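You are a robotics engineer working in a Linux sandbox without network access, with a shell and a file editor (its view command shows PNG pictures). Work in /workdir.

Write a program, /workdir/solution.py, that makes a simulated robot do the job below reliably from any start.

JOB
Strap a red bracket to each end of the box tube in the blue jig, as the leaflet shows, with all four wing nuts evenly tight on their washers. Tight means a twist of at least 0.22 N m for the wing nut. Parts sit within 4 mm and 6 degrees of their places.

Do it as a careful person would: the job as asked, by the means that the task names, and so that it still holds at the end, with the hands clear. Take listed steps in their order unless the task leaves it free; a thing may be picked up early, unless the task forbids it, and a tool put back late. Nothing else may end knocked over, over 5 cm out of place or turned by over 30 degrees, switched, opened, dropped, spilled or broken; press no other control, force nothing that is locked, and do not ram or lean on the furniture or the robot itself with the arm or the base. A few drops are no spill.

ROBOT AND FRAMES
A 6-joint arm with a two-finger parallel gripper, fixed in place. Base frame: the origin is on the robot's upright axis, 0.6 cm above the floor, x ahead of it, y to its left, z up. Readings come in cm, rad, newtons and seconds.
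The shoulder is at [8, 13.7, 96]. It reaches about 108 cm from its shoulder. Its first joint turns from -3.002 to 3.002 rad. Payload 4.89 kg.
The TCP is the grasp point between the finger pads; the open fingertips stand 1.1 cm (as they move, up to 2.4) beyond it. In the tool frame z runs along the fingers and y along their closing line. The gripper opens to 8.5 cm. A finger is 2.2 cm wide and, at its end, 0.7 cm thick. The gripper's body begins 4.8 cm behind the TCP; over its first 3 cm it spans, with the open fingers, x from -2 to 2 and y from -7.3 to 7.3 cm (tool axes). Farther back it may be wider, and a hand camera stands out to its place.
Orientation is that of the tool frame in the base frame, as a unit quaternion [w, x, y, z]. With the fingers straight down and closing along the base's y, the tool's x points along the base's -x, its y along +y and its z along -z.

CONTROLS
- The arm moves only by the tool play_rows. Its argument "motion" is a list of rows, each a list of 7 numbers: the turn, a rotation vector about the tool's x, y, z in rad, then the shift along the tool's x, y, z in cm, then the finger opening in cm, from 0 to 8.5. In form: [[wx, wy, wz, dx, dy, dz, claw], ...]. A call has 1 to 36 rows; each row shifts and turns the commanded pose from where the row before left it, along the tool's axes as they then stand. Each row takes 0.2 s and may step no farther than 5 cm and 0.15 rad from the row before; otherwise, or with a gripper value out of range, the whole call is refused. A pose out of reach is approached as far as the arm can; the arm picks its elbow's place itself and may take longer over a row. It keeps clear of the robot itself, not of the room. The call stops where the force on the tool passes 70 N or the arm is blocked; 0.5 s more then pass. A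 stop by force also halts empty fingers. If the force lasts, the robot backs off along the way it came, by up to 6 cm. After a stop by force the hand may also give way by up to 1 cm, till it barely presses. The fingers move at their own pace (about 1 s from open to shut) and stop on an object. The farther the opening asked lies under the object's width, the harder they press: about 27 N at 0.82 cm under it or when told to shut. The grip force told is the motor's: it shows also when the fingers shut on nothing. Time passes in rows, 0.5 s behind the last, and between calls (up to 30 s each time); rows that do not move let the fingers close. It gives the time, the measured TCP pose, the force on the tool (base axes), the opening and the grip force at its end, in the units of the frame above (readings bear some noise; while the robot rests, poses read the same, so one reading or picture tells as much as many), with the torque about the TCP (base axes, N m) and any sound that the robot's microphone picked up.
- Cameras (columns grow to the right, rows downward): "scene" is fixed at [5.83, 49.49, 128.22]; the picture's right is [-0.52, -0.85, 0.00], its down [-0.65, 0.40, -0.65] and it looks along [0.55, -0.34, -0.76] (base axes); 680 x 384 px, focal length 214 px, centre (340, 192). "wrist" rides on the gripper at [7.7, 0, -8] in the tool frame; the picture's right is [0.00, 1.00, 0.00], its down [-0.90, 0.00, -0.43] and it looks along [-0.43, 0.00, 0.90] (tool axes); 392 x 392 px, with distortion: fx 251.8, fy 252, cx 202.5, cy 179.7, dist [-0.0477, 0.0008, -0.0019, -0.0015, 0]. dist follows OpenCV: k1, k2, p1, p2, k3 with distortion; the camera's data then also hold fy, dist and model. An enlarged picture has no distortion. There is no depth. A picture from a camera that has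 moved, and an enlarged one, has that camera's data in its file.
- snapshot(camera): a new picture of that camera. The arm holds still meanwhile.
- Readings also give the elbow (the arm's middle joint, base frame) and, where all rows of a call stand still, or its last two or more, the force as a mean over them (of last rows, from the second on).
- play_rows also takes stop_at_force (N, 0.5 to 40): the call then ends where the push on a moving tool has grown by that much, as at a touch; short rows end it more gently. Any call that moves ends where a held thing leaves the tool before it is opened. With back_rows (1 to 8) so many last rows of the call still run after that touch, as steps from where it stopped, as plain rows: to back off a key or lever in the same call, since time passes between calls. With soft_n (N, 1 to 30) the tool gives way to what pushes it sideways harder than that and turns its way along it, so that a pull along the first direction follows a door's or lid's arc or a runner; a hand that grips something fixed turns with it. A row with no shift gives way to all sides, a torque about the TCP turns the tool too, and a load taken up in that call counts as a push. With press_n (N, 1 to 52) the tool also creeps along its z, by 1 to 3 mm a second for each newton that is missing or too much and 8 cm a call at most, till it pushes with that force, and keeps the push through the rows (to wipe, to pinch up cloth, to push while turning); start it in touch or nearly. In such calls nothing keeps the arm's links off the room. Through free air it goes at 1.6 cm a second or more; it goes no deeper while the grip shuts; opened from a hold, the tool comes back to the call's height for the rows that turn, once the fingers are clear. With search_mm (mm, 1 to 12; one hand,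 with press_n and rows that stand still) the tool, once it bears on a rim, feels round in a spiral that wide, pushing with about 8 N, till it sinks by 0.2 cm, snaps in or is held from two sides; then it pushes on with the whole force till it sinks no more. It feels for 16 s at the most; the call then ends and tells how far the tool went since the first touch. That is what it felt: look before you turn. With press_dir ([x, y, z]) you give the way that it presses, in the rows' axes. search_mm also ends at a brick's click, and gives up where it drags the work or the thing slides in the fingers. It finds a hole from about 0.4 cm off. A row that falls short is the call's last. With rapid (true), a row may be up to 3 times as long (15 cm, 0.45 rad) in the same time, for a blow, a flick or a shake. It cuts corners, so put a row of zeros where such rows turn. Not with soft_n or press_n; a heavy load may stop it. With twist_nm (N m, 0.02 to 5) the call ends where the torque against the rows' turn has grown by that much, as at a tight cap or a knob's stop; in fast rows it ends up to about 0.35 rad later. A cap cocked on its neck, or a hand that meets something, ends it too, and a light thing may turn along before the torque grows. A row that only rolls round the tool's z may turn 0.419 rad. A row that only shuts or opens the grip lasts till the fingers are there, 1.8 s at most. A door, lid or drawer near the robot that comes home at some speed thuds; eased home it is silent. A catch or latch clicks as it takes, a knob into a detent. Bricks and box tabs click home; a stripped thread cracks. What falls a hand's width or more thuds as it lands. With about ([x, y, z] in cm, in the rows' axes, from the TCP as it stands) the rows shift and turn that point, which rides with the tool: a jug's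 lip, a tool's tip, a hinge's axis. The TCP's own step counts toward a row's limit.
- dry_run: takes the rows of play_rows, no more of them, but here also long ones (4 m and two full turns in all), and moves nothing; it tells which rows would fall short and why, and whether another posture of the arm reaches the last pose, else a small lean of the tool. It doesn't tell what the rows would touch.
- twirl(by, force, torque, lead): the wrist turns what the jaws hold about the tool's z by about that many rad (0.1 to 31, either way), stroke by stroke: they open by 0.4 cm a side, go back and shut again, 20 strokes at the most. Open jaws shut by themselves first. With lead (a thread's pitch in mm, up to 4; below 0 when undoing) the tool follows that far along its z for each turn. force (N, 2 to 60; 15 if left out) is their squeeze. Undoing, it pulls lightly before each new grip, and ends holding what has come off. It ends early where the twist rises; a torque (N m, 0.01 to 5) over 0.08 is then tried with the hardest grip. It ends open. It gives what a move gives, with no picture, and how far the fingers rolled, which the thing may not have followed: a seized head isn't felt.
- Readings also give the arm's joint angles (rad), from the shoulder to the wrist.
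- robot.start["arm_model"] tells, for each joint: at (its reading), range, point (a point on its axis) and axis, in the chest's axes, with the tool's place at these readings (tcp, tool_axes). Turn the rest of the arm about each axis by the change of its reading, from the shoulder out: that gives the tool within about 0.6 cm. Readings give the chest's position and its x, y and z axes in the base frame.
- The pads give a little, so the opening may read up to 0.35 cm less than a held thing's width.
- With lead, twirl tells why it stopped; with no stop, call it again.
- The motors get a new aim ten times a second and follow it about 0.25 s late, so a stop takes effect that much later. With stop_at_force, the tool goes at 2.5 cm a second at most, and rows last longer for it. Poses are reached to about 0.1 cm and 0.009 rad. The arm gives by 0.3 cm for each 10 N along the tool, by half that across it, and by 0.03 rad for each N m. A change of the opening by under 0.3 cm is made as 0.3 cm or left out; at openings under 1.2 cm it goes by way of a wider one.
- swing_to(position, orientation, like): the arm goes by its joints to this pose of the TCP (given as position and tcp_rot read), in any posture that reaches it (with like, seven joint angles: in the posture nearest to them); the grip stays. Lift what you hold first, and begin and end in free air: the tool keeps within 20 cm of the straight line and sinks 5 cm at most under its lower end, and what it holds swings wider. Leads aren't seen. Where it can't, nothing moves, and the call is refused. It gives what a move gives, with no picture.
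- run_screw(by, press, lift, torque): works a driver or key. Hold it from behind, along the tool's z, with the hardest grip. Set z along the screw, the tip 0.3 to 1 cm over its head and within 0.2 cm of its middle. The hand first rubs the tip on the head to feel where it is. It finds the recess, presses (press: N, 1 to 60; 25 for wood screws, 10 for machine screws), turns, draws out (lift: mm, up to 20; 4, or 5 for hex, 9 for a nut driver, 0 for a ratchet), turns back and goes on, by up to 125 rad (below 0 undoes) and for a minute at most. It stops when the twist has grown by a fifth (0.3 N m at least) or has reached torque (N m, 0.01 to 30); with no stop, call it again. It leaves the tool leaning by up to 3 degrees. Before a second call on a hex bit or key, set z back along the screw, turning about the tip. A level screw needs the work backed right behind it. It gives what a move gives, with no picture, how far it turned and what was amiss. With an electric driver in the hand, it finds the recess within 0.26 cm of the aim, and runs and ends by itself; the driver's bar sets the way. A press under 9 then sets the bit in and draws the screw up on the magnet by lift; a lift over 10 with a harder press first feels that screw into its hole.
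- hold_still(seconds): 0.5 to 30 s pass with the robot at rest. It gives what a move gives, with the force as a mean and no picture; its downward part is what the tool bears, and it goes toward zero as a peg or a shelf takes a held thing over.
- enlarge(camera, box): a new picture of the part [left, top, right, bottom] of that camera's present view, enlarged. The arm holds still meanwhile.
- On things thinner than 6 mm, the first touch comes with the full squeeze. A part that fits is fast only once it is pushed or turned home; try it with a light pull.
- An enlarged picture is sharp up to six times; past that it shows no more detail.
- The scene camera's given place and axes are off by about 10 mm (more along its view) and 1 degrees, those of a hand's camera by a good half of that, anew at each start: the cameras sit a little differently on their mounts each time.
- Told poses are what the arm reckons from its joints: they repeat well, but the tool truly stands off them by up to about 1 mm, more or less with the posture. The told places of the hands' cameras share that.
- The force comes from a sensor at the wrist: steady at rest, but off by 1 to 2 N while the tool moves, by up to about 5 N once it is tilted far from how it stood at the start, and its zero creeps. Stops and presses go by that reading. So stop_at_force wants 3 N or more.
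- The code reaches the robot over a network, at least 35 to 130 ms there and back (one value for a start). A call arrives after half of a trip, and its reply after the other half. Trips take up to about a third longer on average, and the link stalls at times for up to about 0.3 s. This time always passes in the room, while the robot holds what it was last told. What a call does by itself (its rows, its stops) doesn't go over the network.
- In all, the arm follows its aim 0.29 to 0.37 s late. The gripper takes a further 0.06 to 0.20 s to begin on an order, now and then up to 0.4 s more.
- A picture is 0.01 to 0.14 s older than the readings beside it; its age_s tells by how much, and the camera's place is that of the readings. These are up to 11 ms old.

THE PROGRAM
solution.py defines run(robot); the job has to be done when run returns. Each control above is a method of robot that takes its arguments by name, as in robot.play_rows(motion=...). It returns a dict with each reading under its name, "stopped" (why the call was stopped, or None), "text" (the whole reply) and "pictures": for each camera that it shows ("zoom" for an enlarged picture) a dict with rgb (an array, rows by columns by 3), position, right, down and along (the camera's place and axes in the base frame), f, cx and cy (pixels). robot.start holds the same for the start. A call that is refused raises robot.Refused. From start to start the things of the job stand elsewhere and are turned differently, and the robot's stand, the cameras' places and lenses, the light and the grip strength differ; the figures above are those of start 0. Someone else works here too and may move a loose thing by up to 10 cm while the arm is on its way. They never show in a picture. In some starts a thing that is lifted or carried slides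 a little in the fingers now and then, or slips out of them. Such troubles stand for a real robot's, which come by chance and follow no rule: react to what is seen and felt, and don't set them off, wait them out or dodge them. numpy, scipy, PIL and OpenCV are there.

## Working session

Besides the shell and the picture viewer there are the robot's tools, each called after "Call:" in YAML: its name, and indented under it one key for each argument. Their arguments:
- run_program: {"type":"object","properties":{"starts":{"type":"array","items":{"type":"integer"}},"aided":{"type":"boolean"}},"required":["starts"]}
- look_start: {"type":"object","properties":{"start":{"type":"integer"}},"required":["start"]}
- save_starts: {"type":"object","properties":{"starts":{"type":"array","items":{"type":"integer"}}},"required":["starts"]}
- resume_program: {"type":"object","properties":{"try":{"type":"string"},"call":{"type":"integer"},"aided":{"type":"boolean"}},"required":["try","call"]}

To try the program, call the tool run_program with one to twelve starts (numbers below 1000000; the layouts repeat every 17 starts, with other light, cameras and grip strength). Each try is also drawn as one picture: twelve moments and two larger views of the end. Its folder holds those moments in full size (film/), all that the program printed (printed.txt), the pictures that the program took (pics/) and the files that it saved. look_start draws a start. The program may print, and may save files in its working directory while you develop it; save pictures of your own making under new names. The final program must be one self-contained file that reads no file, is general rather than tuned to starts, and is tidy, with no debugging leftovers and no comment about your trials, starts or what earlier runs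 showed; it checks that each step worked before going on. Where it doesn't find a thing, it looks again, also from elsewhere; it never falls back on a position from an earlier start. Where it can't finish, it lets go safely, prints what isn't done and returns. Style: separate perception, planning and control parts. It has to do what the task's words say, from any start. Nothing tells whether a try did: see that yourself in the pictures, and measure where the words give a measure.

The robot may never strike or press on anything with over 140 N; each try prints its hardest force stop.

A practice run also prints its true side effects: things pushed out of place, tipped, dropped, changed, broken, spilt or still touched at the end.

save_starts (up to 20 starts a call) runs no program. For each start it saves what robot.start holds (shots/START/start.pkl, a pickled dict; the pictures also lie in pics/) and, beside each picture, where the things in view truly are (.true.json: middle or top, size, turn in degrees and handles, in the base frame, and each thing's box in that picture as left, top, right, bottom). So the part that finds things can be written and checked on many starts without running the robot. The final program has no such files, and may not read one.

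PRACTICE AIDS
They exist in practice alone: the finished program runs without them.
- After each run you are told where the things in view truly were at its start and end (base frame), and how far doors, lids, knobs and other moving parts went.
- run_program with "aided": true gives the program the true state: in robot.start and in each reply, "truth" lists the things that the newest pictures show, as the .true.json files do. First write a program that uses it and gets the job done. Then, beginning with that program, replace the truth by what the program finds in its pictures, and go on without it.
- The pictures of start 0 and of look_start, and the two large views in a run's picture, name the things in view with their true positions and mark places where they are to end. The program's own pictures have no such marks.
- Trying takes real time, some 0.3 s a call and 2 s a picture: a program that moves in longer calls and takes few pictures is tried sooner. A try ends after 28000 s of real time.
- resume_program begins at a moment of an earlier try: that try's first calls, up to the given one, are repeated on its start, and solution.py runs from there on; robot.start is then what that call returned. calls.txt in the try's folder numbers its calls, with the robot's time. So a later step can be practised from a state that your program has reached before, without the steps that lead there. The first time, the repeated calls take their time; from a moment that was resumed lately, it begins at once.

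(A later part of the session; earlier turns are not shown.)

```bash
cd /workdir && nproc && cat src/c_parts.py src/g1_route.py src/g2_grasp.py src/g3_seats.py
```

```text
2
# ======================================================================
# The things of the job
# ======================================================================

PLATE = 0.8             # thickness of the jig's plate; the jig's frame lies on its top, y away from the robot
POCKET_X = 9.3          # the straps' places along the jig
BOLT_X = 4.1            # the bolts' places along a strap, and the holes' along a bracket
BAR = 0.25              # thickness of a strap's bar
BOLT_TOP = 7.35
THREAD_TOP = 7.25       # where a nut rests on the bolt's chamfer
TUBE_HEIGHT = 6.0
SHEET = 0.3             # thickness of a bracket
BRACKET_TOP = BAR + TUBE_HEIGHT + SHEET
WASHER_HEIGHT = 0.2
HUB = 1.69              # width of a wing nut's hub
LEAD = 0.125 / (2 * math.pi)    # how far a nut goes along its bolt for each radian
SLAB = 1.2              # thickness of the boards that hold the washers and the brackets
PEGS = [(x, y) for x in (-3, 3) for y in (2.5, 7.5)]
PEG_SHOULDER = 2.2
BATTENS = (-2.95, 4.55)
BATTEN_TOP = 5.4


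def jig_shape():
    def stop(face, back, span, height, order):
        profile = ((face, 0), (back, 0), (back, height), ((face + back) / 2, height), (face, height - 0.4))
        return np.array([[a, b, z] for b in span for a, z in profile])[:, order]

    across, along = [0, 1, 2], [1, 0, 2]
    return Shape([block((-13.48, 13.48), (-6.79, 6.79), (-PLATE, 0)),
                  *mirrored(stop(POCKET_X + 0.77, POCKET_X + 1.37, (3.2, 5.2), 1.135, across), "xy"),
                  *mirrored(stop(POCKET_X - 0.77, POCKET_X - 1.37, (3.2, 5.2), 1.135, across), "xy"),
                  *mirrored(stop(4.87, 5.47, (POCKET_X - 0.77, POCKET_X + 0.77), 1.135, along), "xy"),
                  *mirrored(stop(2.06, 2.66, (3.8, 6.2), 2.435, along), "xy"),
                  *mirrored(stop(11.06, 11.66, (-1.5, 1.5), 1.635, across), "x"),
                  *mirrored(lathe([(0.63, 0), (0.63, 0.45), (0.55, 0.54)], (4.5, 5.2), 6, math.pi / 2), "xy")], 0.5)


def strap_shape():
    """Its frame is under the middle of the bar, with z along the bolts."""
    bolt = lathe([(0.385, 0.75), (0.385, BOLT_TOP - 0.07), (0.31, BOLT_TOP)], (BOLT_X, 0), 20)
    head = lathe([(0.7, BAR), (0.7, 0.75)], (BOLT_X, 0), 6)
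    return Shape([block((-4.7, 4.7), (-0.6, 0.6), (0, BAR)), *mirrored(head, "x"), *mirrored(bolt, "x")], 0.22)


def tube_shape():
    corner = [(11, 1.7 + 0.3 * math.cos(a), TUBE_HEIGHT / 2 - 0.3 + 0.3 * math.sin(a)) for a in np.radians([0, 30, 60, 90])]
    return Shape([np.concatenate(mirrored(np.array(corner), "xyz"))], 0.4)


def bracket_shape():
    """Its frame is on top, midway between the bolt holes; the hanging flange is at +y."""
    holes = [(middle, normal, 0.475) for s in (1, -1) for middle, normal in (
        ((s * BOLT_X, 0, 0), EZ), ((s * BOLT_X, 0, -SHEET), -EZ),
        ((s * 6.13, 2.15, -2.15), EY), ((s * 6.13, 2.15 - SHEET, -2.15), -EY))]
    return Shape([block((-7.8, 7.8), (-1.65, 2.15), (-SHEET, 0)),
                  block((-7.8, 7.8), (2.15 - SHEET, 2.15), (-3.8, -SHEET))], 0.22, holes)


def washer_shape():
    half = WASHER_HEIGHT / 2
    return Shape([lathe([(r, s * z) for r, z in ((1.2, half - 0.04), (1.16, half)) for s in (1, -1)], sides=40)], 0.15,
                 [((0, 0, s * (half - 0.02)), s * EZ, 0.435) for s in (1, -1)])


def nut_shape():
    """Its frame is under the hub, with the wings along x."""
    outline = [(0.75, 0.2), (1.3, 0.39), (1.9, 1.21), (1.85, 1.8), (1.62, 2.03), (1.14, 1.97), (0.72, 0.97)]
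    wing = np.array([[x, y, z] for x, z in outline for y in (-0.16, 0.16)])
    return Shape([lathe([(HUB / 2, 0), (HUB / 2, 0.98)]), *mirrored(wing, "x")], 0.13,
                 [((0, 0, 0), -EZ, 0.5), ((0, 0, 0.98), EZ, 0.5)])


def peg_board_shape():
    slab = block((-6, 6), (-10.5, 10.5), (0, SLAB))
    pegs = [lathe([(r, SLAB), (r, top)], at) for at in PEGS for r, top in ((0.7, PEG_SHOULDER), (0.3, 2.6))]
    return Shape([slab], 0.4, boxes=Boxes.around([slab, *pegs]))


def batten_board_shape():
    slab = block((-6.5, 6.5), (-8.5, 8.5), (0, SLAB))
    battens = [block((x - 1.1, x + 1.1), (-7.2, 7.2), (SLAB, BATTEN_TOP)) for x in BATTENS]
    return Shape([slab], 0.4, boxes=Boxes.around([slab, *battens]))


def leaflet_shape():
    """A leaning sheet on a stand; its frame is on the bench, under the middle of its lower edge."""
    lean, sheet = pose(rot(EX * rad(-15)), 0.55 * EZ), block((-21, 21), (0, 0.2), (0, 30))
    return Shape([apply(lean, sheet)], 0.6, boxes=Boxes.join([
        Boxes.around([sheet]).grown(0.5).at(lean), Boxes.around([block((-21.5, 21.5), (3, 12.5), (0, 12))])]))


JIG = jig_shape()

# What is fixed together with the jig, in its frame: the bench, its two walls, the rack of bars and the next workplace.
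BENCH = np.array([[-58.0, -20.0], [34.0, 34.0]])
FIXTURES = Boxes.around([
    block((-58, 150), (-20, 34), (-6, -PLATE)),
    block((-70, -57.5), (-90, 34), (-PLATE, 150)), block((-58, 150), (33.5, 45), (-PLATE, 150)),
    block((34, 43), (-12.6, 17.9), (-PLATE, 0.7)),
    block((37, 40), (-11.5, 5), (0, 3.8)), block((37.5, 39.5), (-11, 4.5), (0, 19.4)),
    block((36, 41), (6, 17.5), (0, 3.8)), block((36.4, 40.6), (6.5, 17), (0, 17.7)),
    block((45, 150), (-12, 34), (0, 7)), block((54, 150), (18, 34), (0, 30))])


@dataclass
class Pinch:
    """A place for the fingers on a part."""
    middle: tuple
    line: np.ndarray                # the closing line
    width: float
    places: list                    # where on the pads the middle may be
    cost: float = 0.0
    firm: bool = True               # whether it is exact enough for fitting the part
    second: np.ndarray = None       # from the middle to another contact that the pads must cover
    approach: np.ndarray = None     # the only way that the fingers may point
    sag: float = 0.0                # how far the part may swing down in a weak grip


class Kind:
    """A sort of thing: its shape, the turns that leave it looking the same, and how it lies and is pinched.

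    cell is the grain (cm) of a search for it, and sure the score of a fit that can be trusted.
    rests are (rotation, cost of using it as a halt on the way, or None).
    perch is the height above the bench at which it is kept on its board, if any.
    tint is its colour against the bench's, as mean and spread of brightness, redness and yellowness.
    lookalikes are the changes of its pose that are easily overlooked.
    """

    def __init__(self, name, shape, cell, sure, twins=(), rests=((np.eye(3), 0),), pinches=(),
                 perch=None, tint=None, lookalikes=()):
        self.name, self.shape, self.cell, self.sure = name, shape, cell, sure
        self.rests, self.pinches, self.perch, self.tint, self.lookalikes = rests, pinches, perch, tint, lookalikes
        self.twins = [pose(rot(turn)) for turn in ((0, 0, 0), *twins)]
        self.round, self.small = len(twins) > 8, shape.radius < 3

    def lying(self, rests=None):
        """Its rests, or the given ones, at all headings that look different, as finely as a search needs them."""
        rests = [R for R, _ in self.rests] if rests is None else rests
        count, rotations = int(math.pi * self.shape.radius / self.cell), []
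        for k, R in enumerate(rests):
            alike = [sum(R[2] @ twin[:3, :3] @ other[2] > 0.999 for twin in self.twins) for other in rests[:k + 1]]
            if not any(alike[:-1]):
                turns = np.linspace(0, 2 * math.pi / alike[-1], max(1, count // alike[-1]), endpoint=False)
                rotations += [rot(EZ * turn) @ R for turn in turns]
        return rotations

    def tumbled(self):
        """Rotations with any side up, for a thing that leans on something."""
        ups = [heading(2.4 * k) * math.sqrt(1 - z * z) + z * EZ for k, z in enumerate(np.linspace(-0.99, 0.99, 110))]
        turns = np.array(self.twins)[:, :3, :3]
        return self.lying([frame_zx(up, EX).T for up in ups if np.argmax(turns @ up @ (0.3, 0.5, 0.8)) == 0])

    def level(self, R):
        """The rest that is nearest to a rotation, at the same heading."""
        rests = [rest for rest, _ in self.rests] + [np.eye(3)]
        up = max((R @ (rest[2] @ twin[:3, :3]) for rest in rests for twin in self.twins), key=lambda v: v[2])
        return rot(unit(np.cross(up, EZ)) * angle_between(up, EZ)) @ R

    def tipped_up(self, T, shares):
        """Poses on the way from T to upright on the same spot, so low that what sags is still borne by the floor."""
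        up, floor = T[:3, 2], apply(T, self.shape.corners)[:, 2].min()
        poses = [turned(T, unit(np.cross(up, EZ)) * angle_between(up, EZ) * share) for share in shares]
        return [shifted(P, EZ * (floor + 0.12 - apply(P, self.shape.corners)[:, 2].min())) for P in poses]

    def miss(self, A, B):
        """Distance and angle between two poses of such a thing."""
        shift = norm(apply(A, self.shape.middle) - apply(B, self.shape.middle))
        if self.round:
            return shift, abs(wrap(angle_between(A[:3, 2], B[:3, 2]), math.pi))
        return shift, min(gap(A @ twin, B)[1] for twin in self.twins)


def pad_places(*places):
    """Places on a pad as (sideways, depth behind the fingertip), with their mirror images."""
    return sorted({(side * x, depth) for x, depth in places for side in (1, -1)})


def skew_pinches(skew, width, stagger, cost):
    """Pinches across the tips of a nut's wings but askew, for when one tip is on the floor."""
    return [Pinch(1.35 * EZ - apart / 2, heading(turn), width, ON_WING, cost, False, apart)
            for turn in (skew, -skew) for apart in np.outer((stagger, -stagger), heading(turn + math.pi / 2))]


def low_pinches(middle, line, width, down, height, leans, cost):
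    """Pinches just above the floor. They use the corners of the pads, since level fingertips run over so low a rim."""
    return [Pinch(middle, line, width, pad_places((0.9, (height + 0.035 - 0.2 * math.sin(lean)) / math.cos(lean))), cost,
                  approach=rot(side * lean * line) @ down) for lean in leans for side in (1, -1)]


HALF_TURN = EZ * math.pi
WOOD = ((0.0, 0.28, 0.17), (1.5, 0.13, 0.17))
ON_BOLT = pad_places((0, 0.4), (0, 1.0), (0.6, 0.3), (0.75, 0.3))
ON_WING = pad_places((0, 0.25), (0, 0.5), (0, 1.0), (0.6, 0.14), (0.85, 0.14), (0.7, 0.3), (0.6, 0.6))
DIAMETERS = [heading(k * math.pi / 6) for k in range(6)]

STRAP = Kind("strap", strap_shape(), 0.3, 0.38, [HALF_TURN],
             [(rot(EX * rad(92)), 0), (rot(EX * rad(-92)), 0), (np.eye(3), 1.5)],
             [Pinch((s * BOLT_X, 0, z), EX, 0.78, ON_BOLT, 0.1 * abs(z - 4)) for s in (1, -1) for z in (2.8, 4.4, 6.0)]
             + [Pinch((s * BOLT_X, 0, 6.0), EY, 0.78, [(0, 1.0)], 0.3) for s in (1, -1)]
             + [Pinch((s * BOLT_X, 0, z), EX, 0.78, ON_BOLT, 0.2 * z, False, sag=7.0) for s in (1, -1) for z in (2.6, 5.0)]
             + [Pinch((0, 0, BAR / 2), EZ, BAR, pad_places((0, 0.45), (0.6, 0.3)), firm=False)],
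             tint=((-0.55, 0.1, -0.04), (0.35, 0.1, 0.15)))
TUBE = Kind("tube", tube_shape(), 0.5, 0.52, np.eye(3) * math.pi,
            [(rot(EX * k * math.pi / 2), 0) for k in range(4)],
            [Pinch((0, 0, z), EY, 4.0, [(0, 1.5)], 0.1 * (z == 0)) for z in (-1.2, 0, 1.2)]
            + [Pinch((0, y, 0), EZ, 6.0, [(0, 1.2)], 0.3, False) for y in (-0.6, 0.6)],
            tint=((-0.8, 0.11, -0.13), (0.4, 0.1, 0.12)))
BRACKET = Kind("bracket", bracket_shape(), 0.4, 0.55, [],
               [(rot(EX * math.pi), 0), (rot(EX * -math.pi / 2), 0), (rot(EX * math.pi / 4), 2.0)]
               + [(rot(EY * side * math.pi / 2), 0.5) for side in (1, -1)],
               [Pinch((0, 0.25, -0.15), EY, 3.8, pad_places((0, 0.55), (0, 0.35), (0.6, 0.3)))]
               + [Pinch((x, 0.25, -0.15), EY, 3.8, [(0, 1.4)], 0.7 * abs(x)) for x in (3.5, 0, -3.5)]
               + [Pinch((x, y, z), line, width, pad_places((0, 0.9), (0.6, 0.4)), 0.4 * abs(x), False, sag=1.6 * abs(x))
                  for y, z, line, width in ((2, -3, EY, SHEET), (-0.85, -0.15, EZ, SHEET), (2, -1.9, EZ, 3.8))
                  for x in (0, 3.5, -3.5, 7, -7)]
               + low_pinches((0, 0.25, -1.9), unit(EY - EZ), 5.37, -unit(EY + EZ), 0.21, (0.14, 0.45, 0.75), 1.5),
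               perch=BATTEN_TOP + SHEET - 3.8, tint=((-0.3, 0.7, 0.05), (1.0, 0.2, 0.4)),
               lookalikes=[turned(np.eye(4), unit(EY + EZ) * math.pi, 2.15 * EY)])
WASHER = Kind("washer", washer_shape(), 0.15, 0.6,
              [rotvec(rot(EZ * k * math.pi / 6) @ rot(EX * flip)) for k in range(12) for flip in (0, math.pi)][1:],
              pinches=[Pinch((0, 0, 0), line, 2.4, [(0, 0.3), (0, 0.45)]) for line in DIAMETERS]
              + [pinch for line in DIAMETERS for down in (EZ, -EZ)
                 for pinch in low_pinches((0, 0, 0), line, 2.4, down, WASHER_HEIGHT / 2, (0.14, 0.35, 0.55), 0.0)],
              perch=PEG_SHOULDER)
NUT = Kind("wing nut", nut_shape(), 0.2, 0.5, [HALF_TURN],
           [(np.eye(3), 0), (rot(EX * rad(123)), 0), (rot(EX * rad(-123)), 0), (rot(EX * math.pi), None)]
           + [(rot(EY * roll) @ rot(EX * side * math.pi / 2), 0.3 if roll else None)
              for roll in (0.36, 0, -0.36) for side in (1, -1)],
           [Pinch((0, 0, 0.55), EY, HUB, [(0, 0.25)], approach=-EZ),
            Pinch((0, 0, 0.5), EY, HUB, pad_places((0, 0.3), (0.5, 0.3)), 0.3, False),
            Pinch((0, 0, 1.35), EX, 3.8, ON_WING, firm=False),
            Pinch((0, 0, 1.0), EZ, 2.0, pad_places((0, 0.7), (0, 0.4)), 1.0, False)]
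           + skew_pinches(0.26, 3.76, 0.76, 0.2) + skew_pinches(0.36, 3.7, 1.23, 2.4),
           lookalikes=[pose(rot(EZ * k * math.pi / 6)) for k in range(1, 6)])
PEG_BOARD = Kind("peg board", peg_board_shape(), 0.5, 0.5, [HALF_TURN], tint=WOOD)
BATTEN_BOARD = Kind("batten board", batten_board_shape(), 0.5, 0.5, [HALF_TURN], tint=WOOD)
LEAFLET = Kind("leaflet", leaflet_shape(), 0.8, 0.45)

PARTS, BOARDS = (STRAP, TUBE, BRACKET, WASHER, NUT), (BATTEN_BOARD, PEG_BOARD)
STOCK = {BRACKET: 2, TUBE: 1, PEG_BOARD: 1, BATTEN_BOARD: 1, STRAP: 2, WASHER: 4, NUT: 4}


class Thing:
    def __init__(self, kind, T):
        self.kind, self.shape, self.pose = kind, kind.shape, T
        self.exact = False      # whether it has been looked at closely, and left alone since
        self.fitted = False     # whether it has its place in the assembly
        self.misses = []        # the tool poses of grasps that came to nothing
        self.halts = []         # the poses in which it has been put down on its way
        self.twist = 0.0        # for a nut: the torque with which it last resisted,
        self.proofs = 0         # and how many times in a row that was as it should be

    @property
    def middle(self):
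        return apply(self.pose, self.shape.middle)

    @property
    def boxes(self):
        return self.shape.boxes.at(self.pose)


class World:
    """What is known of the workplace."""

    # Until the bench has been surveyed, parts may lie anywhere on it and the leaflet anywhere along its back.
    UNSURVEYED = Boxes.around([block((-58, 34), (-20, 34), (-PLATE, 6)), block((-40, 34), (17, 34), (0, 14)),
< truncated lines 269-417 >
...d @ R[:, 0]) < 0.9)
                if kind.round or (covered and shut.at(G).clearance(kind.shape.boxes, 0.5) > -0.1 * (pinch.second is not None)):
                    rows.append((room.at(G), G, width, pinch.cost + 0.1 / depth + 0.1 / (1.1 - abs(x)), pinch.firm, pinch.sag))
        hands, *columns = zip(*rows)
        self.poses, self.width, self.cost, self.firm, self.sag = map(np.array, columns)
        self.hands, self.count = Boxes.join(hands), len(hands[0].middle)

    def boxes(self, index):
        return self.hands[(np.reshape(index, (-1, 1)) * self.count + np.arange(self.count)).ravel()]


@dataclass
class Hop:
    """One pick and place."""
    grasp: np.ndarray       # the tool's pose in the part's frame
    width: float            # the part's width there
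    target: np.ndarray      # where the part goes
    sag: float              # how far it may swing down on the way
    last: bool = False      # whether the target is a goal rather than a halt
    tips: bool = False      # whether the part is tipped upright before it is lifted


class Planner:
    """Finds the grasps, and the halts for changing them, that bring a part to a goal."""

    HOP_COST = 2.0
    # A halt needs wider margins than the place where a part is, since it never comes to lie quite as planned.
    AT_START, AT_GOAL, AT_HALT = (-0.06, 0.01, 0.04), (0.01, 0.01, 0.04), (0.01, 0.25, 0.1)

    def __init__(self, kinematics, world):
        self.kin, self.world = kinematics, world
        self._grasps = {}

    def grasps(self, kind):
        if kind not in self._grasps:
            self._grasps[kind] = Grasps(kind)
        return self._grasps[kind]

    def free_spots(self, thing, count, keep_clear=()):
        """Roomy places for a thing, some way apart, towards the bench's front; for what may roll, not at its edge."""
        world, radius = self.world, max(3.5, thing.shape.radius)
        enough, from_edge = (1.2, 14) if thing.kind.small else (3.0, 0)
        local = np.array(list(itertools.product(np.arange(-46, 28, 1.5), BENCH[0, 1] + radius + np.arange(1.6, 24, 1.1))))
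        spots = apply(world.jig, np.column_stack([local, np.full(len(local), -PLATE)]))
        others = Boxes.join([world.obstacles(thing)[1:], Boxes.around([square(spot, 7) for spot in keep_clear])])
        room = others.distance(spots + 0.4 * EZ) - radius
        detour = np.linalg.norm(spots - thing.middle, axis=1) + np.abs(local[:, 0])
        merit = np.minimum(room, enough) - 0.02 * detour - 0.12 * np.abs(local[:, 1] - BENCH[0, 1] - from_edge)
        chosen = []
        for k in np.argsort(-merit):
            if room[k] > -0.25 * radius and len(chosen) < count and all(norm(spots[k] - s) > 9 for s in chosen):
                chosen.append(spots[k])
        return chosen

    def lay_outs(self, thing, rests, spots, headings=12):
        """(cost, pose) for the thing lying free at these spots."""
        others, first = self.world.obstacles(thing)[1:], azimuth(self.world.jig[:3, 0])
        poses = [(cost, thing.shape.resting(rot(EZ * (first + 2 * math.pi * k / headings)) @ R, spot, spot[2]))
                 for spot in spots for R, cost in rests if cost is not None for k in range(headings)]
        return [(cost, T) for cost, T in poses if thing.shape.boxes.at(T).clearance(others) > 0.7]

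    def _rough_costs(self, grasps, T):
        """The least that each grasp can cost with the part at T, going by the tool's tilt and its reach."""
        tools = T @ grasps.poses
        z, tcp = tools[:, :3, 2], tools[:, :3, 3]
        tilt = np.arccos(np.clip(-z[:, 2], -1, 1))
        tip = tcp[:, 2] + 2.1 * z[:, 2] - 1.1 * np.abs(tools[:, 2, 0]) - (grasps.width / 2 + 1) * np.abs(tools[:, 2, 1])
        wrist = np.linalg.norm(tcp - self.kin.hand * z - self.kin.base, axis=1)
        possible = (tilt < rad(78)) & (tip > self.world.bench) & (wrist < self.kin.upper + self.kin.fore + self.kin.link)
        return np.where(possible, 0.15 * tilt + 0.5 * tilt ** 2 + 0.3 * tilt ** 4, np.inf)

    def _true_costs(self, thing, T, rough, margins):
        """The rough costs, with what nearness to obstacles and to the joints' limits adds to them.

        margins are the least gaps to the floor and to other things, and the least angle left to the joints.
        """
        grasps, obstacles = self.grasps(thing.kind), self.world.obstacles(thing)
        costs, index, joints = np.full(len(rough), np.inf), [], []
        for k in np.nonzero(np.isfinite(rough))[0]:
            tool = T @ grasps.poses[k]
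            q = self.kin.inverse(tool)
            if q is not None and self.kin.inverse(shifted(tool, 8 * EZ)) is not None:
                index.append(k)
                joints.append(q)
        if not index:
            return costs
        hands, joints = grasps.boxes(index).at(T), np.array(joints)
        floors = self.world.supports(apply(T, thing.shape.middle), thing)
        below = hands.gaps(obstacles[floors], 0.1).reshape(len(index), -1).min(1)
        beside = hands.gaps(obstacles[~floors], 0.6).reshape(len(index), -1).min(1)
        spare = np.minimum(joints - self.kin.limits[:, 0], self.kin.limits[:, 1] - joints).min(1)
        for k, q, low, near, left in zip(index, joints, below, beside, spare):
            if np.greater((low, near, left), margins).all() and self.kin.boxes(q).clearance(obstacles, 0.6) > 0.3:
                costs[k] = rough[k] + 3 * (0.6 - near) ** 2 + 2 * max(0.0, 0.3 - left) + 5 * max(0.0, -low)
        return costs

    def next_hop(self, thing, goals, spots, firm=True):
        """The first hop of the cheapest way to one of the goals, given as (cost, pose), with halts at these spots.

        None if there is no way.
        """
        grasps = self.grasps(thing.kind)
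        stations = [(np.inf, thing.pose), *goals, *self.lay_outs(thing, thing.kind.rests, spots)]
        fees = np.array([fee + sum(np.abs(T - halt).max() < 0.6 for halt in thing.halts) for fee, T in stations])
        is_goal = np.isin(np.arange(len(stations)), 1 + np.arange(len(goals)))
        costs = np.array([self._rough_costs(grasps, T) for _, T in stations], np.float32)
        if firm:
            costs[np.ix_(is_goal, ~grasps.firm)] = np.inf
        costs[0] += self._miss_costs(thing, thing.pose @ grasps.poses)
        checked = set()
        while True:
            way = self._cheapest_way(costs, grasps.cost + self.HOP_COST, fees, is_goal)
            if way is None:
                return None
            fresh = [s for s in (0, way[-1][1], *(s for _, s in way)) if s not in checked]
            if not fresh:
                g, s = way[0]
                DEV("plan", thing.kind.name, len(checked), "checked;", [(round(math.degrees(math.acos(-(stations[a][1] @ grasps.poses[k])[2, 2] * .99999))), round(math.degrees(math.acos(-(stations[b][1] @ grasps.poses[k])[2, 2] * .99999))), float(grasps.width[k]), round(float(costs[a, k] + costs[b, k] + grasps.cost[k] + fees[b]), 1)) for a, (k, b) in zip([0] + [x for _, x in way], way)])  # DEV
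                return Hop(grasps.poses[g], float(grasps.width[g]), stations[s][1], float(grasps.sag[g]),
                           bool(is_goal[s] and firm), bool(grasps.firm[g] and self._needs_tipping(thing, thing.pose)))
            s, T = fresh[0], stations[fresh[0]][1]
            margins = self.AT_START if s == 0 else self.AT_GOAL if is_goal[s] else self.AT_HALT
            costs[s] = self._true_costs(thing, T, costs[s], margins)
            for P in thing.kind.tipped_up(T, (1, 0.66, 0.33)) if self._needs_tipping(thing, T) else []:
                tipping = np.where(grasps.firm & np.isfinite(self._rough_costs(grasps, P)), costs[s], np.inf)
                costs[s, grasps.firm] = self._true_costs(thing, P, tipping, margins)[grasps.firm]
            checked.add(s)

    @staticmethod
    def _needs_tipping(thing, T):
        """A strap that is lifted by a level bolt swings round it, so it is stood up on the bench first."""
        return thing.kind is STRAP and T[2, 2] < 0.9

    def hop_to_stand(self, nut, keep_clear=()):
        """The next hop towards having a nut upright in the open; it may be let go askew, as it rights itself."""
        for count in (2, 5):
            spots = self.free_spots(nut, count, keep_clear)
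            goals = [(2 * up + 4 * tilt ** 2, nut.shape.resting(T[:3, :3] @ rot(EX * tilt), T[:3, 3], T[2, 3] + up))
                     for _, T in self.lay_outs(nut, NUT.rests[:1], spots)
                     for tilt in (0, 0.25, -0.25, 0.45, -0.45) for up in (0, 0.4)]
            hop = self.next_hop(nut, goals, spots, firm=False)
            if hop:
                return hop
        return None

    def rough_hop(self, thing):
        """A hop that takes a thing by whatever the fingers can get at, and carries it to a free spot as it hangs."""
        obstacles, points = self.world.obstacles(thing), apply(thing.pose, thing.shape.points)
        outward, options = azimuth(thing.middle - self.kin.base), []
        leans = [(0, 0)] + [(tilt, side) for tilt in (0.35, 0.7) for side in (0, 0.8, -0.8, 1.6, -1.6)]
        for centre, (tilt, side), roll in itertools.product([thing.middle, *thing.boxes.middle], leans, range(24)):
            R = frame_zx(heading(outward + side) * math.sin(tilt) - EZ * math.cos(tilt), heading(roll * math.pi / 12))
            local = (points - centre) @ R
            for depth in (0.7, 0.35, 0.0, -0.35):
                between = local[(np.abs(local[:, 0]) < 1.1) & (local[:, 2] < depth)]
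                if len(between) > 8:
                    left, right = between[between[:, 1].argmin()], between[between[:, 1].argmax()]
                    width, bite = right[1] - left[1], depth - between[:, 2].min()
                    if width < 7.5:
                        tool = pose(R, centre + R @ (0, (left + right)[1] / 2, depth - fingertip(width)))
                        cost = tilt + angle_between(right - left, EY) + 0.5 / bite + self._miss_costs(thing, tool[None])[0]
                        options.append((cost + 0.1 * (width + norm(centre - thing.middle)), width, tool))
        targets = self.lay_outs(thing, [(thing.pose[:3, :3], 0)], self.free_spots(thing, 4))
        for _, width, tool in sorted(options, key=lambda option: option[0]):
            space, grasp = Space(self.kin, obstacles, width + Grasps.PLAY), inv(thing.pose) @ tool
            if space.clearance(tool) > 0.05 and space.front.at(tool).distance(points).min() > 0:
                for _, T in targets:
                    if space.clearance(shifted(T @ grasp, 2 * EZ)) > 1:
                        DEV("rough hop", thing.kind.name, width, tool[:3, 2])  # DEV
                        return Hop(grasp, width, T, min(7.0, thing.shape.radius - 1))
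        return None

    @staticmethod
    def _miss_costs(thing, tools):
        """What these tool poses cost extra for being like ones that have failed."""
        return sum((1.5 * ((tools[:, :3, :3] * miss[:3, :3]).sum((1, 2)) > 2.8) for miss in thing.misses), np.zeros(len(tools)))

    @staticmethod
    def _cheapest_way(costs, grasp_fees, fees, is_goal):
        """(grasp, station) pairs that lead from station 0 to a goal in three hops at most."""
        ahead, layers, best, hops = np.where(is_goal, fees, np.inf), [], np.inf, 0
        while len(layers) < 3 and best > (len(layers) + 1) * grasp_fees.min():
            arriving = costs + ahead[:, None].astype(np.float32)
            leaving = costs + (arriving.min(0) + grasp_fees).astype(np.float32)
            layers.append((leaving, arriving))
            if leaving[0].min() < best:
                best, hops = leaving[0].min(), len(layers)
            ahead = np.where(is_goal, np.inf, leaving.min(1) + fees)
        way, station = [], 0
        for leaving, arriving in layers[:hops][::-1]:
            grasp = int(leaving[station].argmin())
            station = int(arriving[:, grasp].argmin())
            way.append((grasp, station))
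        return way or None


@dataclass
class Seat:
    """A part's place in the assembly."""
    name: str
    stage: int              # its step in the leaflet
    kind: Kind
    place: np.ndarray       # in the jig's frame
    entry: float            # the height from which the part is lowered
    push: float             # the force with which it is lowered
    play: float = 0.15      # by how much the aim is changed when it does not go in
    drop: float = 0.0       # how far above its place it is let go, so that the fingers touch nothing
    part: Thing = None
    tries: int = 0          # the picks, good and bad, spent on it

    def takes(self, thing, world):
        """Whether a thing sits here."""
        if self.kind is NUT:
            offset = apply(inv(world.jig @ self.place), thing.pose[:3, 3])
            return norm(offset[:2]) < 0.6 and -1.0 < offset[2] < 0.25 and thing.pose[2, 2] > 0.99
        shift, turn = self.kind.miss(thing.pose, world.jig @ self.place)
        return shift < 0.39 and turn < rad(5.5)

    def aim(self, world):
        """The pose to bring a part to; what goes over the bolts is aimed at them as they stand."""
        T = world.jig @ self.place
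        if self.kind in (STRAP, TUBE):
            return T
        tips = apply(self.strap(world).pose, [(s * BOLT_X, 0, BOLT_TOP) for s in (1, -1)])
        if self.kind is BRACKET:
            line = tips[0] - tips[1]
            return pose(frame_zx(EZ, line * (line @ T[:3, 0])), (*(tips.mean(0) + 0.03 * T[:3, 1])[:2], T[2, 3]))
        return pose(T[:3, :3], (*min(tips, key=lambda tip: norm(tip - T[:3, 3]))[:2], T[2, 3]))

    def strap(self, world):
        return min(world.all(STRAP), key=lambda strap: norm(strap.middle - apply(world.jig, self.place[:3, 3])))

    def goals(self, world):
        turns = [pose(rot(EZ * k * math.pi / 6)) for k in range(12)] if self.kind is NUT else self.kind.twins
        return [(0.0, shifted(self.aim(world) @ turn, self.drop * EZ)) for turn in turns]


def leaflet_seats():
    """All seats in the leaflet's order. That of a nut is the tip of its bolt."""
    ends = (("left", -1), ("right", 1))
    bolts = [(f"{end} {side}", s * POCKET_X, y) for end, s in ends for side, y in (("rear", BOLT_X), ("front", -BOLT_X))]

    def across(s, x, z):
        return pose(rot(EZ * -s * math.pi / 2), (s * x, 0, z))

    return ([Seat(f"{end} strap", 1, STRAP, across(s, POCKET_X + 0.04, 0), 2.5, 8, 0.25) for end, s in ends]
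            + [Seat("tube", 2, TUBE, pose(None, (0, 0, BAR + TUBE_HEIGHT / 2)), 3.6, 12, 0.25)]
            + [Seat(f"{end} bracket", 3, BRACKET, across(s, POCKET_X, BRACKET_TOP), 3.7, 4, drop=0.5) for end, s in ends]
            + [Seat(f"{bolt} washer", 4, WASHER, pose(None, (x, y, BRACKET_TOP + WASHER_HEIGHT / 2)), 2.1, 4, drop=0.35)
               for bolt, x, y in bolts]
            + [Seat(f"{bolt} wing nut", 5, NUT, pose(None, (x, y, THREAD_TOP)), 1.6, 4) for bolt, x, y in bolts])
```

```bash
cd /workdir && cat src/h_arm.py src/i1_scout.py
```

```text
# ======================================================================
# Control: the arm and the hand's camera
# ======================================================================

class Setback(Exception):
    """A step did not work out; it may be tried anew."""


class Impasse(Exception):
    """The job cannot go on."""


class Arm:
    """Moves the tool to poses given in the base frame, and keeps the latest readings."""

    GIVE = 0.03     # cm that the arm yields along the tool for each newton

    def __init__(self, robot):
        self.robot = robot
        self.kin = Kinematics(robot.start)
        self._take(robot.start)
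        self.aim, self.claw = self.pose, self.opening

    def _take(self, reply):
        w, x, y, z = reply["tcp_rot"]
        self.pose = pose(Rotation.from_quat([x, y, z, w]).as_matrix(), reply["position"])
        self.force, self.torque = np.array(reply["wrist_force"], float), np.array(reply["torque"], float)
        self.opening, self.squeeze = reply["opening"], reply["finger_force"]
        self.stopped, self.text = reply["stopped"], reply["text"]
        self.reply = reply  # DEV

    def play(self, poses, **options):
        """Leads the tool through the poses, a row each. Gives why it stopped early, or None."""
        for first in range(0, len(poses), 36):
            part = [self.aim, *poses[first:first + 36]]
            steps = [inv(a) @ b for a, b in itertools.pairwise(part)]
            rows = np.array([[*rotvec(D[:3, :3]), *D[:3, 3], np.clip(self.claw, 0, 8.5)] for D in steps])
            rapid = not options and np.linalg.norm(rows[:, :3], axis=1).max() > 0.148
            self._take(self.robot.play_rows(motion=rows.round(6).tolist(), **({"rapid": True} if rapid else options)))
            self.aim = self.pose if self.stopped else part[-1]
            if self.stopped:
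                break
            if "press_n" in options:
                crept = apply(inv(self.aim), self.pose[:3, 3]) * ((1, 1, 1) if "search_mm" in options else EZ)
                self.aim = self.aim @ pose(None, crept - EZ * self.GIVE * (self.force @ self.aim[:3, 2]))
        return self.stopped

    def follow(self, poses):
        """Goes along a route that should be free."""
        if self.play(poses) or gap(self.pose, poses[-1])[0] > 1.5:
            self.aim = self.pose
            raise Setback(f"a move was cut short ({self.stopped})")
        self.aim = blend(self.aim, self.pose, 0.5)

    def line(self, T, step=2.5, **options):
        shift, turn = gap(self.aim, T)
        return self.play([blend(self.aim, T, s) for s in eased(max(shift / step, turn / 0.1))], **options)

    def settle(self, T):
        """Goes to a pose close by, and makes up for what the first move leaves."""
        self.line(T)
        for _ in range(2):
            shift, turn = gap(T, self.pose)
            if shift > 0.07 or turn > 0.008:
                self.aim = self.pose
                self.line(T)

    def feel(self, T, force=4.0, slow=0.7):
        """Goes straight to T, the last of the way slowly, unless it touches something first. Tells if it did.

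        A jolt can pass for a touch, so only a stop that comes twice at the same place counts.
        """
        start, last = self.aim, -1.0
        length = gap(start, T)[0]
        for _ in range(6):
            done = (self.aim - start)[:3, 3] @ unit((T - start)[:3, 3])
            if done < last + 0.06:
                break
            marks, last = [done], done
            while marks[-1] < length - 1e-6:
                brisk = len(marks) > (4 if done else 1) and marks[-1] + 0.4 < length - slow
                marks.append(min(length, marks[-1] + (0.4 if brisk else 0.12)))
            if len(marks) < 2 or not self.play([blend(start, T, m / length) for m in marks[1:]], stop_at_force=force):
                return False
        return True

    def grip(self, opening):
        self.claw = opening
        self.play([self.aim] * 2)

    def rest(self, seconds=0.5):
        self._take(self.robot.hold_still(seconds=seconds))


class Eye:
    """The camera on the hand."""

    def __init__(self, arm):
        self.arm = arm
        shot = arm.robot.snapshot(camera="wrist")["pictures"]["wrist"]
        self.whole = Picture(shot)
        self.told_mount = inv(arm.pose) @ self.whole.told
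        self.correction = np.eye(4)

    @property
    def mount(self):
        return self.told_mount @ self.correction

    def take(self, middle=None, half=185.0):
        """A picture of the square around a pixel of the whole view."""
        half = float(np.clip(half, 33, 185))
        u, v = np.clip(self.whole.size / 2 if middle is None else middle, half, self.whole.size - half).tolist()
        box = [int(u - half), int(v - half), int(u + half), int(v + half)]
        picture = Picture(self.arm.robot.enlarge(camera="wrist", box=box)["pictures"]["zoom"], self.correction)
        picture.tool = picture.told @ inv(self.told_mount)
        opening = self.arm.opening
        picture.hand = Boxes.join([finger_boxes(opening).grown(0.08), knuckle_boxes(opening).grown(0.1)]).at(picture.tool)
        DEV_picture(picture, self)  # DEV
        return picture

    def frame(self, points, border=1.0):
        """A picture that just holds these points with a border (cm) around them."""
        self.whole.camera = self.arm.pose @ self.mount
        uv = np.clip(self.whole.project(points), 0, self.whole.size)
        half = np.ptp(uv, axis=0).max() / 2 + border * self.whole.pixels_per_cm(points.mean(0))
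        return self.take((uv.min(0) + uv.max(0)) / 2, half)


class Pilot:
    """Takes the hand, and the thing it holds, about the workplace without touching anything."""

    def __init__(self, arm, world):
        self.arm, self.world = arm, world
        self.held, self.hold = None, None

    def space(self):
        world = self.world
        unknown = [] if world.surveyed else [World.UNSURVEYED.at(world.jig)]
        load = None if self.held is None else self.held.shape.boxes.at(self.hold)
        return Space(self.arm.kin, Boxes.join([world.obstacles(self.held), *unknown]), self.arm.opening, load)

    def travel(self, T):
        """Goes to a tool pose; tells if there was a clear way."""
        step, height = (4.5, 7) if self.held is None else (3.0, 3 if self.held.kind.small else 7)
        route = self.space().route(self.arm.aim, T, step, self.world.bench + height)
        if route is not None:
            self.arm.follow(route + route[-1:])
        return route is not None


class Scout:
    """Carries the camera to where it is needed, and keeps what is known of the workplace up to date."""

    STATIONS = ((-43, -5), (-43, 15), (-20, 15), (-20, -7), (3, -7), (3, 15), (25, 15), (25, -7))

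    def __init__(self, pilot, eye):
        self.pilot, self.eye, self.arm, self.world = pilot, eye, pilot.arm, pilot.world

    def view(self, target, distances, elevations, azimuths, suits=lambda eye: True):
        """Aims the camera at a point; angles are in degrees, azimuths against the jig's y. Tells if it could."""
        if self.arm.opening < 8 and Space(self.arm.kin, self.world.obstacles(), 8.5).clearance(self.arm.aim) > 0.5:
            self.arm.grip(8.5)
        ahead = azimuth(self.world.jig[:3, 1])
        poses = self.pilot.space().viewpoints(self.eye.mount, target, distances, np.radians(elevations),
                                              ahead + np.radians(azimuths), self.arm.aim)
        return any(suits((T @ self.eye.mount)[:3, 3]) and self.pilot.travel(T) for T in poses)

    def overviews(self, targets, distance, elevation, turn):
        """A whole picture of each of these points."""
        return [self.eye.take() for target in targets
                if any(self.view(target, distance + np.array([0, 6, 12]), elevation - np.array([0, 10, 20]), turn + np.array(sides))
                       for sides in ([0], [25, -25, 50, -50]))]

    def close_ups(self, thing, count, border, elevations=(62, 45)):
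        """Pictures of a thing from well separated sides that leave it in open view."""
        middle, pictures = thing.middle, []
        points = apply(thing.pose, thing.shape.points[::7])
        screens, distance = self.world.obstacles(thing)[1:], 14 + 1.5 * thing.shape.radius

        def suits(eye, apart, shown):
            return (all(angle_between(eye - middle, p.eye - middle) > rad(apart) for p in pictures)
                    and np.mean(screens.entry(eye, points) > 0.99) >= shown)

        for apart, shown in ((42, 0.9), (35, 0.7), (35, 0.4), (25, 0.0)):
            while len(pictures) < count and self.view(
                    middle, (distance, distance + 7), np.add(elevations, 0 if pictures else 9), range(-180, 180, 30),
                    lambda eye: suits(eye, apart, shown)):
                pictures.append(self.eye.frame(points, border))
        return pictures

    def get_bearings(self):
        """Finds out exactly where the jig is, how the camera sits on the hand, and what lies where."""
        world = self.world
        world.things, world.surveyed = [], False
        for picture in self.overviews([world.jig[:3, 3]], 36, 75, 0):
            world.jig = upright_jig(fit_jig(picture, [*blue_patches(picture), world.jig])[0])
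        ring = ((65, 0), (38, 0), (38, 80), (65, 130), (95, 90), (95, 0), (95, -90), (65, -130), (38, -80))
        of_jig = [self.eye.take() for elevation, turn in ring
                  if self.view(world.jig[:3, 3], (23, 27, 32), (elevation, 0.7 * elevation + 20), [turn])]
        for reach in ((1.6, 1.2, 0.8, 0.5), (0.8, 0.5), ()):
            self._calibrate(of_jig, reach, None)
        pictures = of_jig + self.overviews(self._stations(), 36, 78, 0) + self.overviews([apply(world.jig, (0, 24, 10))], 45, 38, 0)
        world.things.append(Thing(LEAFLET, find_leaflet(pictures, world)))
        for kind, count in STOCK.items():
            for T in itertools.islice(candidates(kind, pictures, world, False), count):
                world.things.append(Thing(kind, T))
        world.surveyed = True
        before = world.jig
        self._calibrate(of_jig, (), self._touch_plate())
        for thing in world.things:
            thing.pose = world.jig @ inv(before) @ thing.pose
        for kind, count in STOCK.items():
            self._take_stock(kind, count, pictures)
        return True

    def _take_stock(self, kind, count, pictures):
        """Looks closely at what seemed to be such things, and for those that are missing."""
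        world = self.world
        doubtful = [thing for thing in world.all(kind) if not self.examine(thing, 0.9)]
        world.things = [thing for thing in world.things if thing not in doubtful]
        near = [board.middle for board in world.all(PEG_BOARD) if kind is WASHER] + [None]
        while len(world.all(kind)) < count:
            if not (self._pick_out(kind, pictures, 0.9) or self.search(kind, near[0], 2)):
                return world.things.extend(doubtful if kind in BOARDS else [])

    def _stations(self):
        return apply(self.world.jig, [(x, y, 0) for x, y in self.STATIONS])

    def _touch_plate(self):
        """The height of the jig's plate by a touch where it is bare, or None."""
        over = self.world.jig @ pose(frame_zx(-EZ, -EY), (0, 0, fingertip(0)))
        spots = [over @ pose(None, (x, y, 0)) for x in (0, -4, 4) for y in (0, -1.5, 1.5)]
        others = Boxes.join([thing.boxes for thing in self.world.things])
        self.arm.grip(0)
        for spot in sorted(spots, key=lambda T: -min(6.0, others.distance(T[:3, 3])[0]))[::3]:
            if self.pilot.travel(shifted(spot, 3 * EZ)):
                touched = self.arm.feel(shifted(spot, -0.8 * EZ), slow=1.6)
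                height = self.arm.pose[2, 3] - fingertip(0)
                self.arm.line(shifted(spot, 7 * EZ))
                DEV("touch", height - self.world.jig[2, 3])  # DEV
                if touched and abs(height - self.world.jig[2, 3]) < 0.5:
                    return height
        return None

    def _calibrate(self, pictures, reach, height):
        fits = [(p, *fit(JIG, self.world.jig, [p], (*reach, 0.3, 0.2, 0.1))) for p in pictures]
        best = max((score for _, _, score in fits), default=0)
        sightings = [(p, T) for p, T, score in fits if score > max(0.25, 0.7 * best)]
        if len(sightings) < 3:
            raise Setback("the jig could not be made out")
        self.eye.correction, self.world.jig = calibrate(sightings, height)
        DEV("calibrate", [round(s, 2) for _, _, s in fits], self.eye.correction[:3, 3], self.world.jig[:3, 3])  # DEV
        for picture in pictures:
            picture.camera = picture.told @ self.eye.correction

    def examine(self, thing, strictness=1.0):
        """Finds a thing's exact pose near where it is thought to be. Tells if it is there."""
        for _ in range(2):
            pictures = self.close_ups(thing, 3, 1.5)
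            T, score = recognise(thing, pictures, self.world)
            DEV_fit("examine", thing, thing.pose if T is None else T, score, pictures, self.world)  # DEV
            if score < 0.7 * strictness * thing.kind.sure:
                return False
            shift, turn = thing.kind.miss(T, thing.pose)
            if shift > 0.4 or turn > 0.3:
                thing.misses.clear()
            thing.exact = score > strictness * thing.kind.sure
            if thing.exact or not thing.fitted:
                thing.pose = T
            if shift < 1.3:
                break
        return thing.exact

    def search(self, kind, near=None, rounds=4):
        """Looks for such a thing that is not among the known ones: round a place, then all over. None if in vain."""
        looks = [(self._stations(), 34, 80, [0], 1.0), (self._stations(), 28, 62, [60, -60], 0.85),
                 (self._stations(), 27, 85, [20, 160], 0.75)]
        if near is not None:
            looks.insert(0, ([near], 28, 72, [0, 90, -90], 0.9))
        for targets, distance, elevation, turns, strictness in looks[:rounds]:
            pictures = [picture for turn in turns for picture in self.overviews(targets, distance, elevation, turn)]
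            thing = self._pick_out(kind, pictures, strictness)
            if thing:
                return thing
        return None

    def _pick_out(self, kind, pictures, strictness):
        """A further thing of this kind that the pictures hint at and a close look bears out, or None."""
        for T in itertools.islice(candidates(kind, pictures, self.world, True), 3):
            thing = Thing(kind, T)
            self.world.things.append(thing)
            if self.examine(thing, strictness):
                return thing
            self.world.things.remove(thing)
        return None

    def locate(self, thing):
        """The thing, or one like it, with its own pose and those of the loose things beside it known exactly."""
        expected = thing.middle
        if not thing.exact and not self.examine(thing):
            self.world.things.remove(thing)
            kind, thing = thing.kind, self.search(thing.kind, thing.middle, 2)
            if thing is None:
                raise Setback(f"a {kind.name} is not where it was")
        if norm(thing.middle - expected) > 0.6:
            self.world.disturb(thing.boxes, 3.0, BOARDS)
        for other in self.world.near(thing.boxes, 6.0, BOARDS) + self.world.near(thing.boxes, 2.5):
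            if not (other.exact or other.fitted or self.examine(other, 0.85)):
                self.world.things.remove(other)
                if not self.search(other.kind, other.middle, 1) and other.kind in BOARDS:
                    self.world.things.append(other)
        return thing
```

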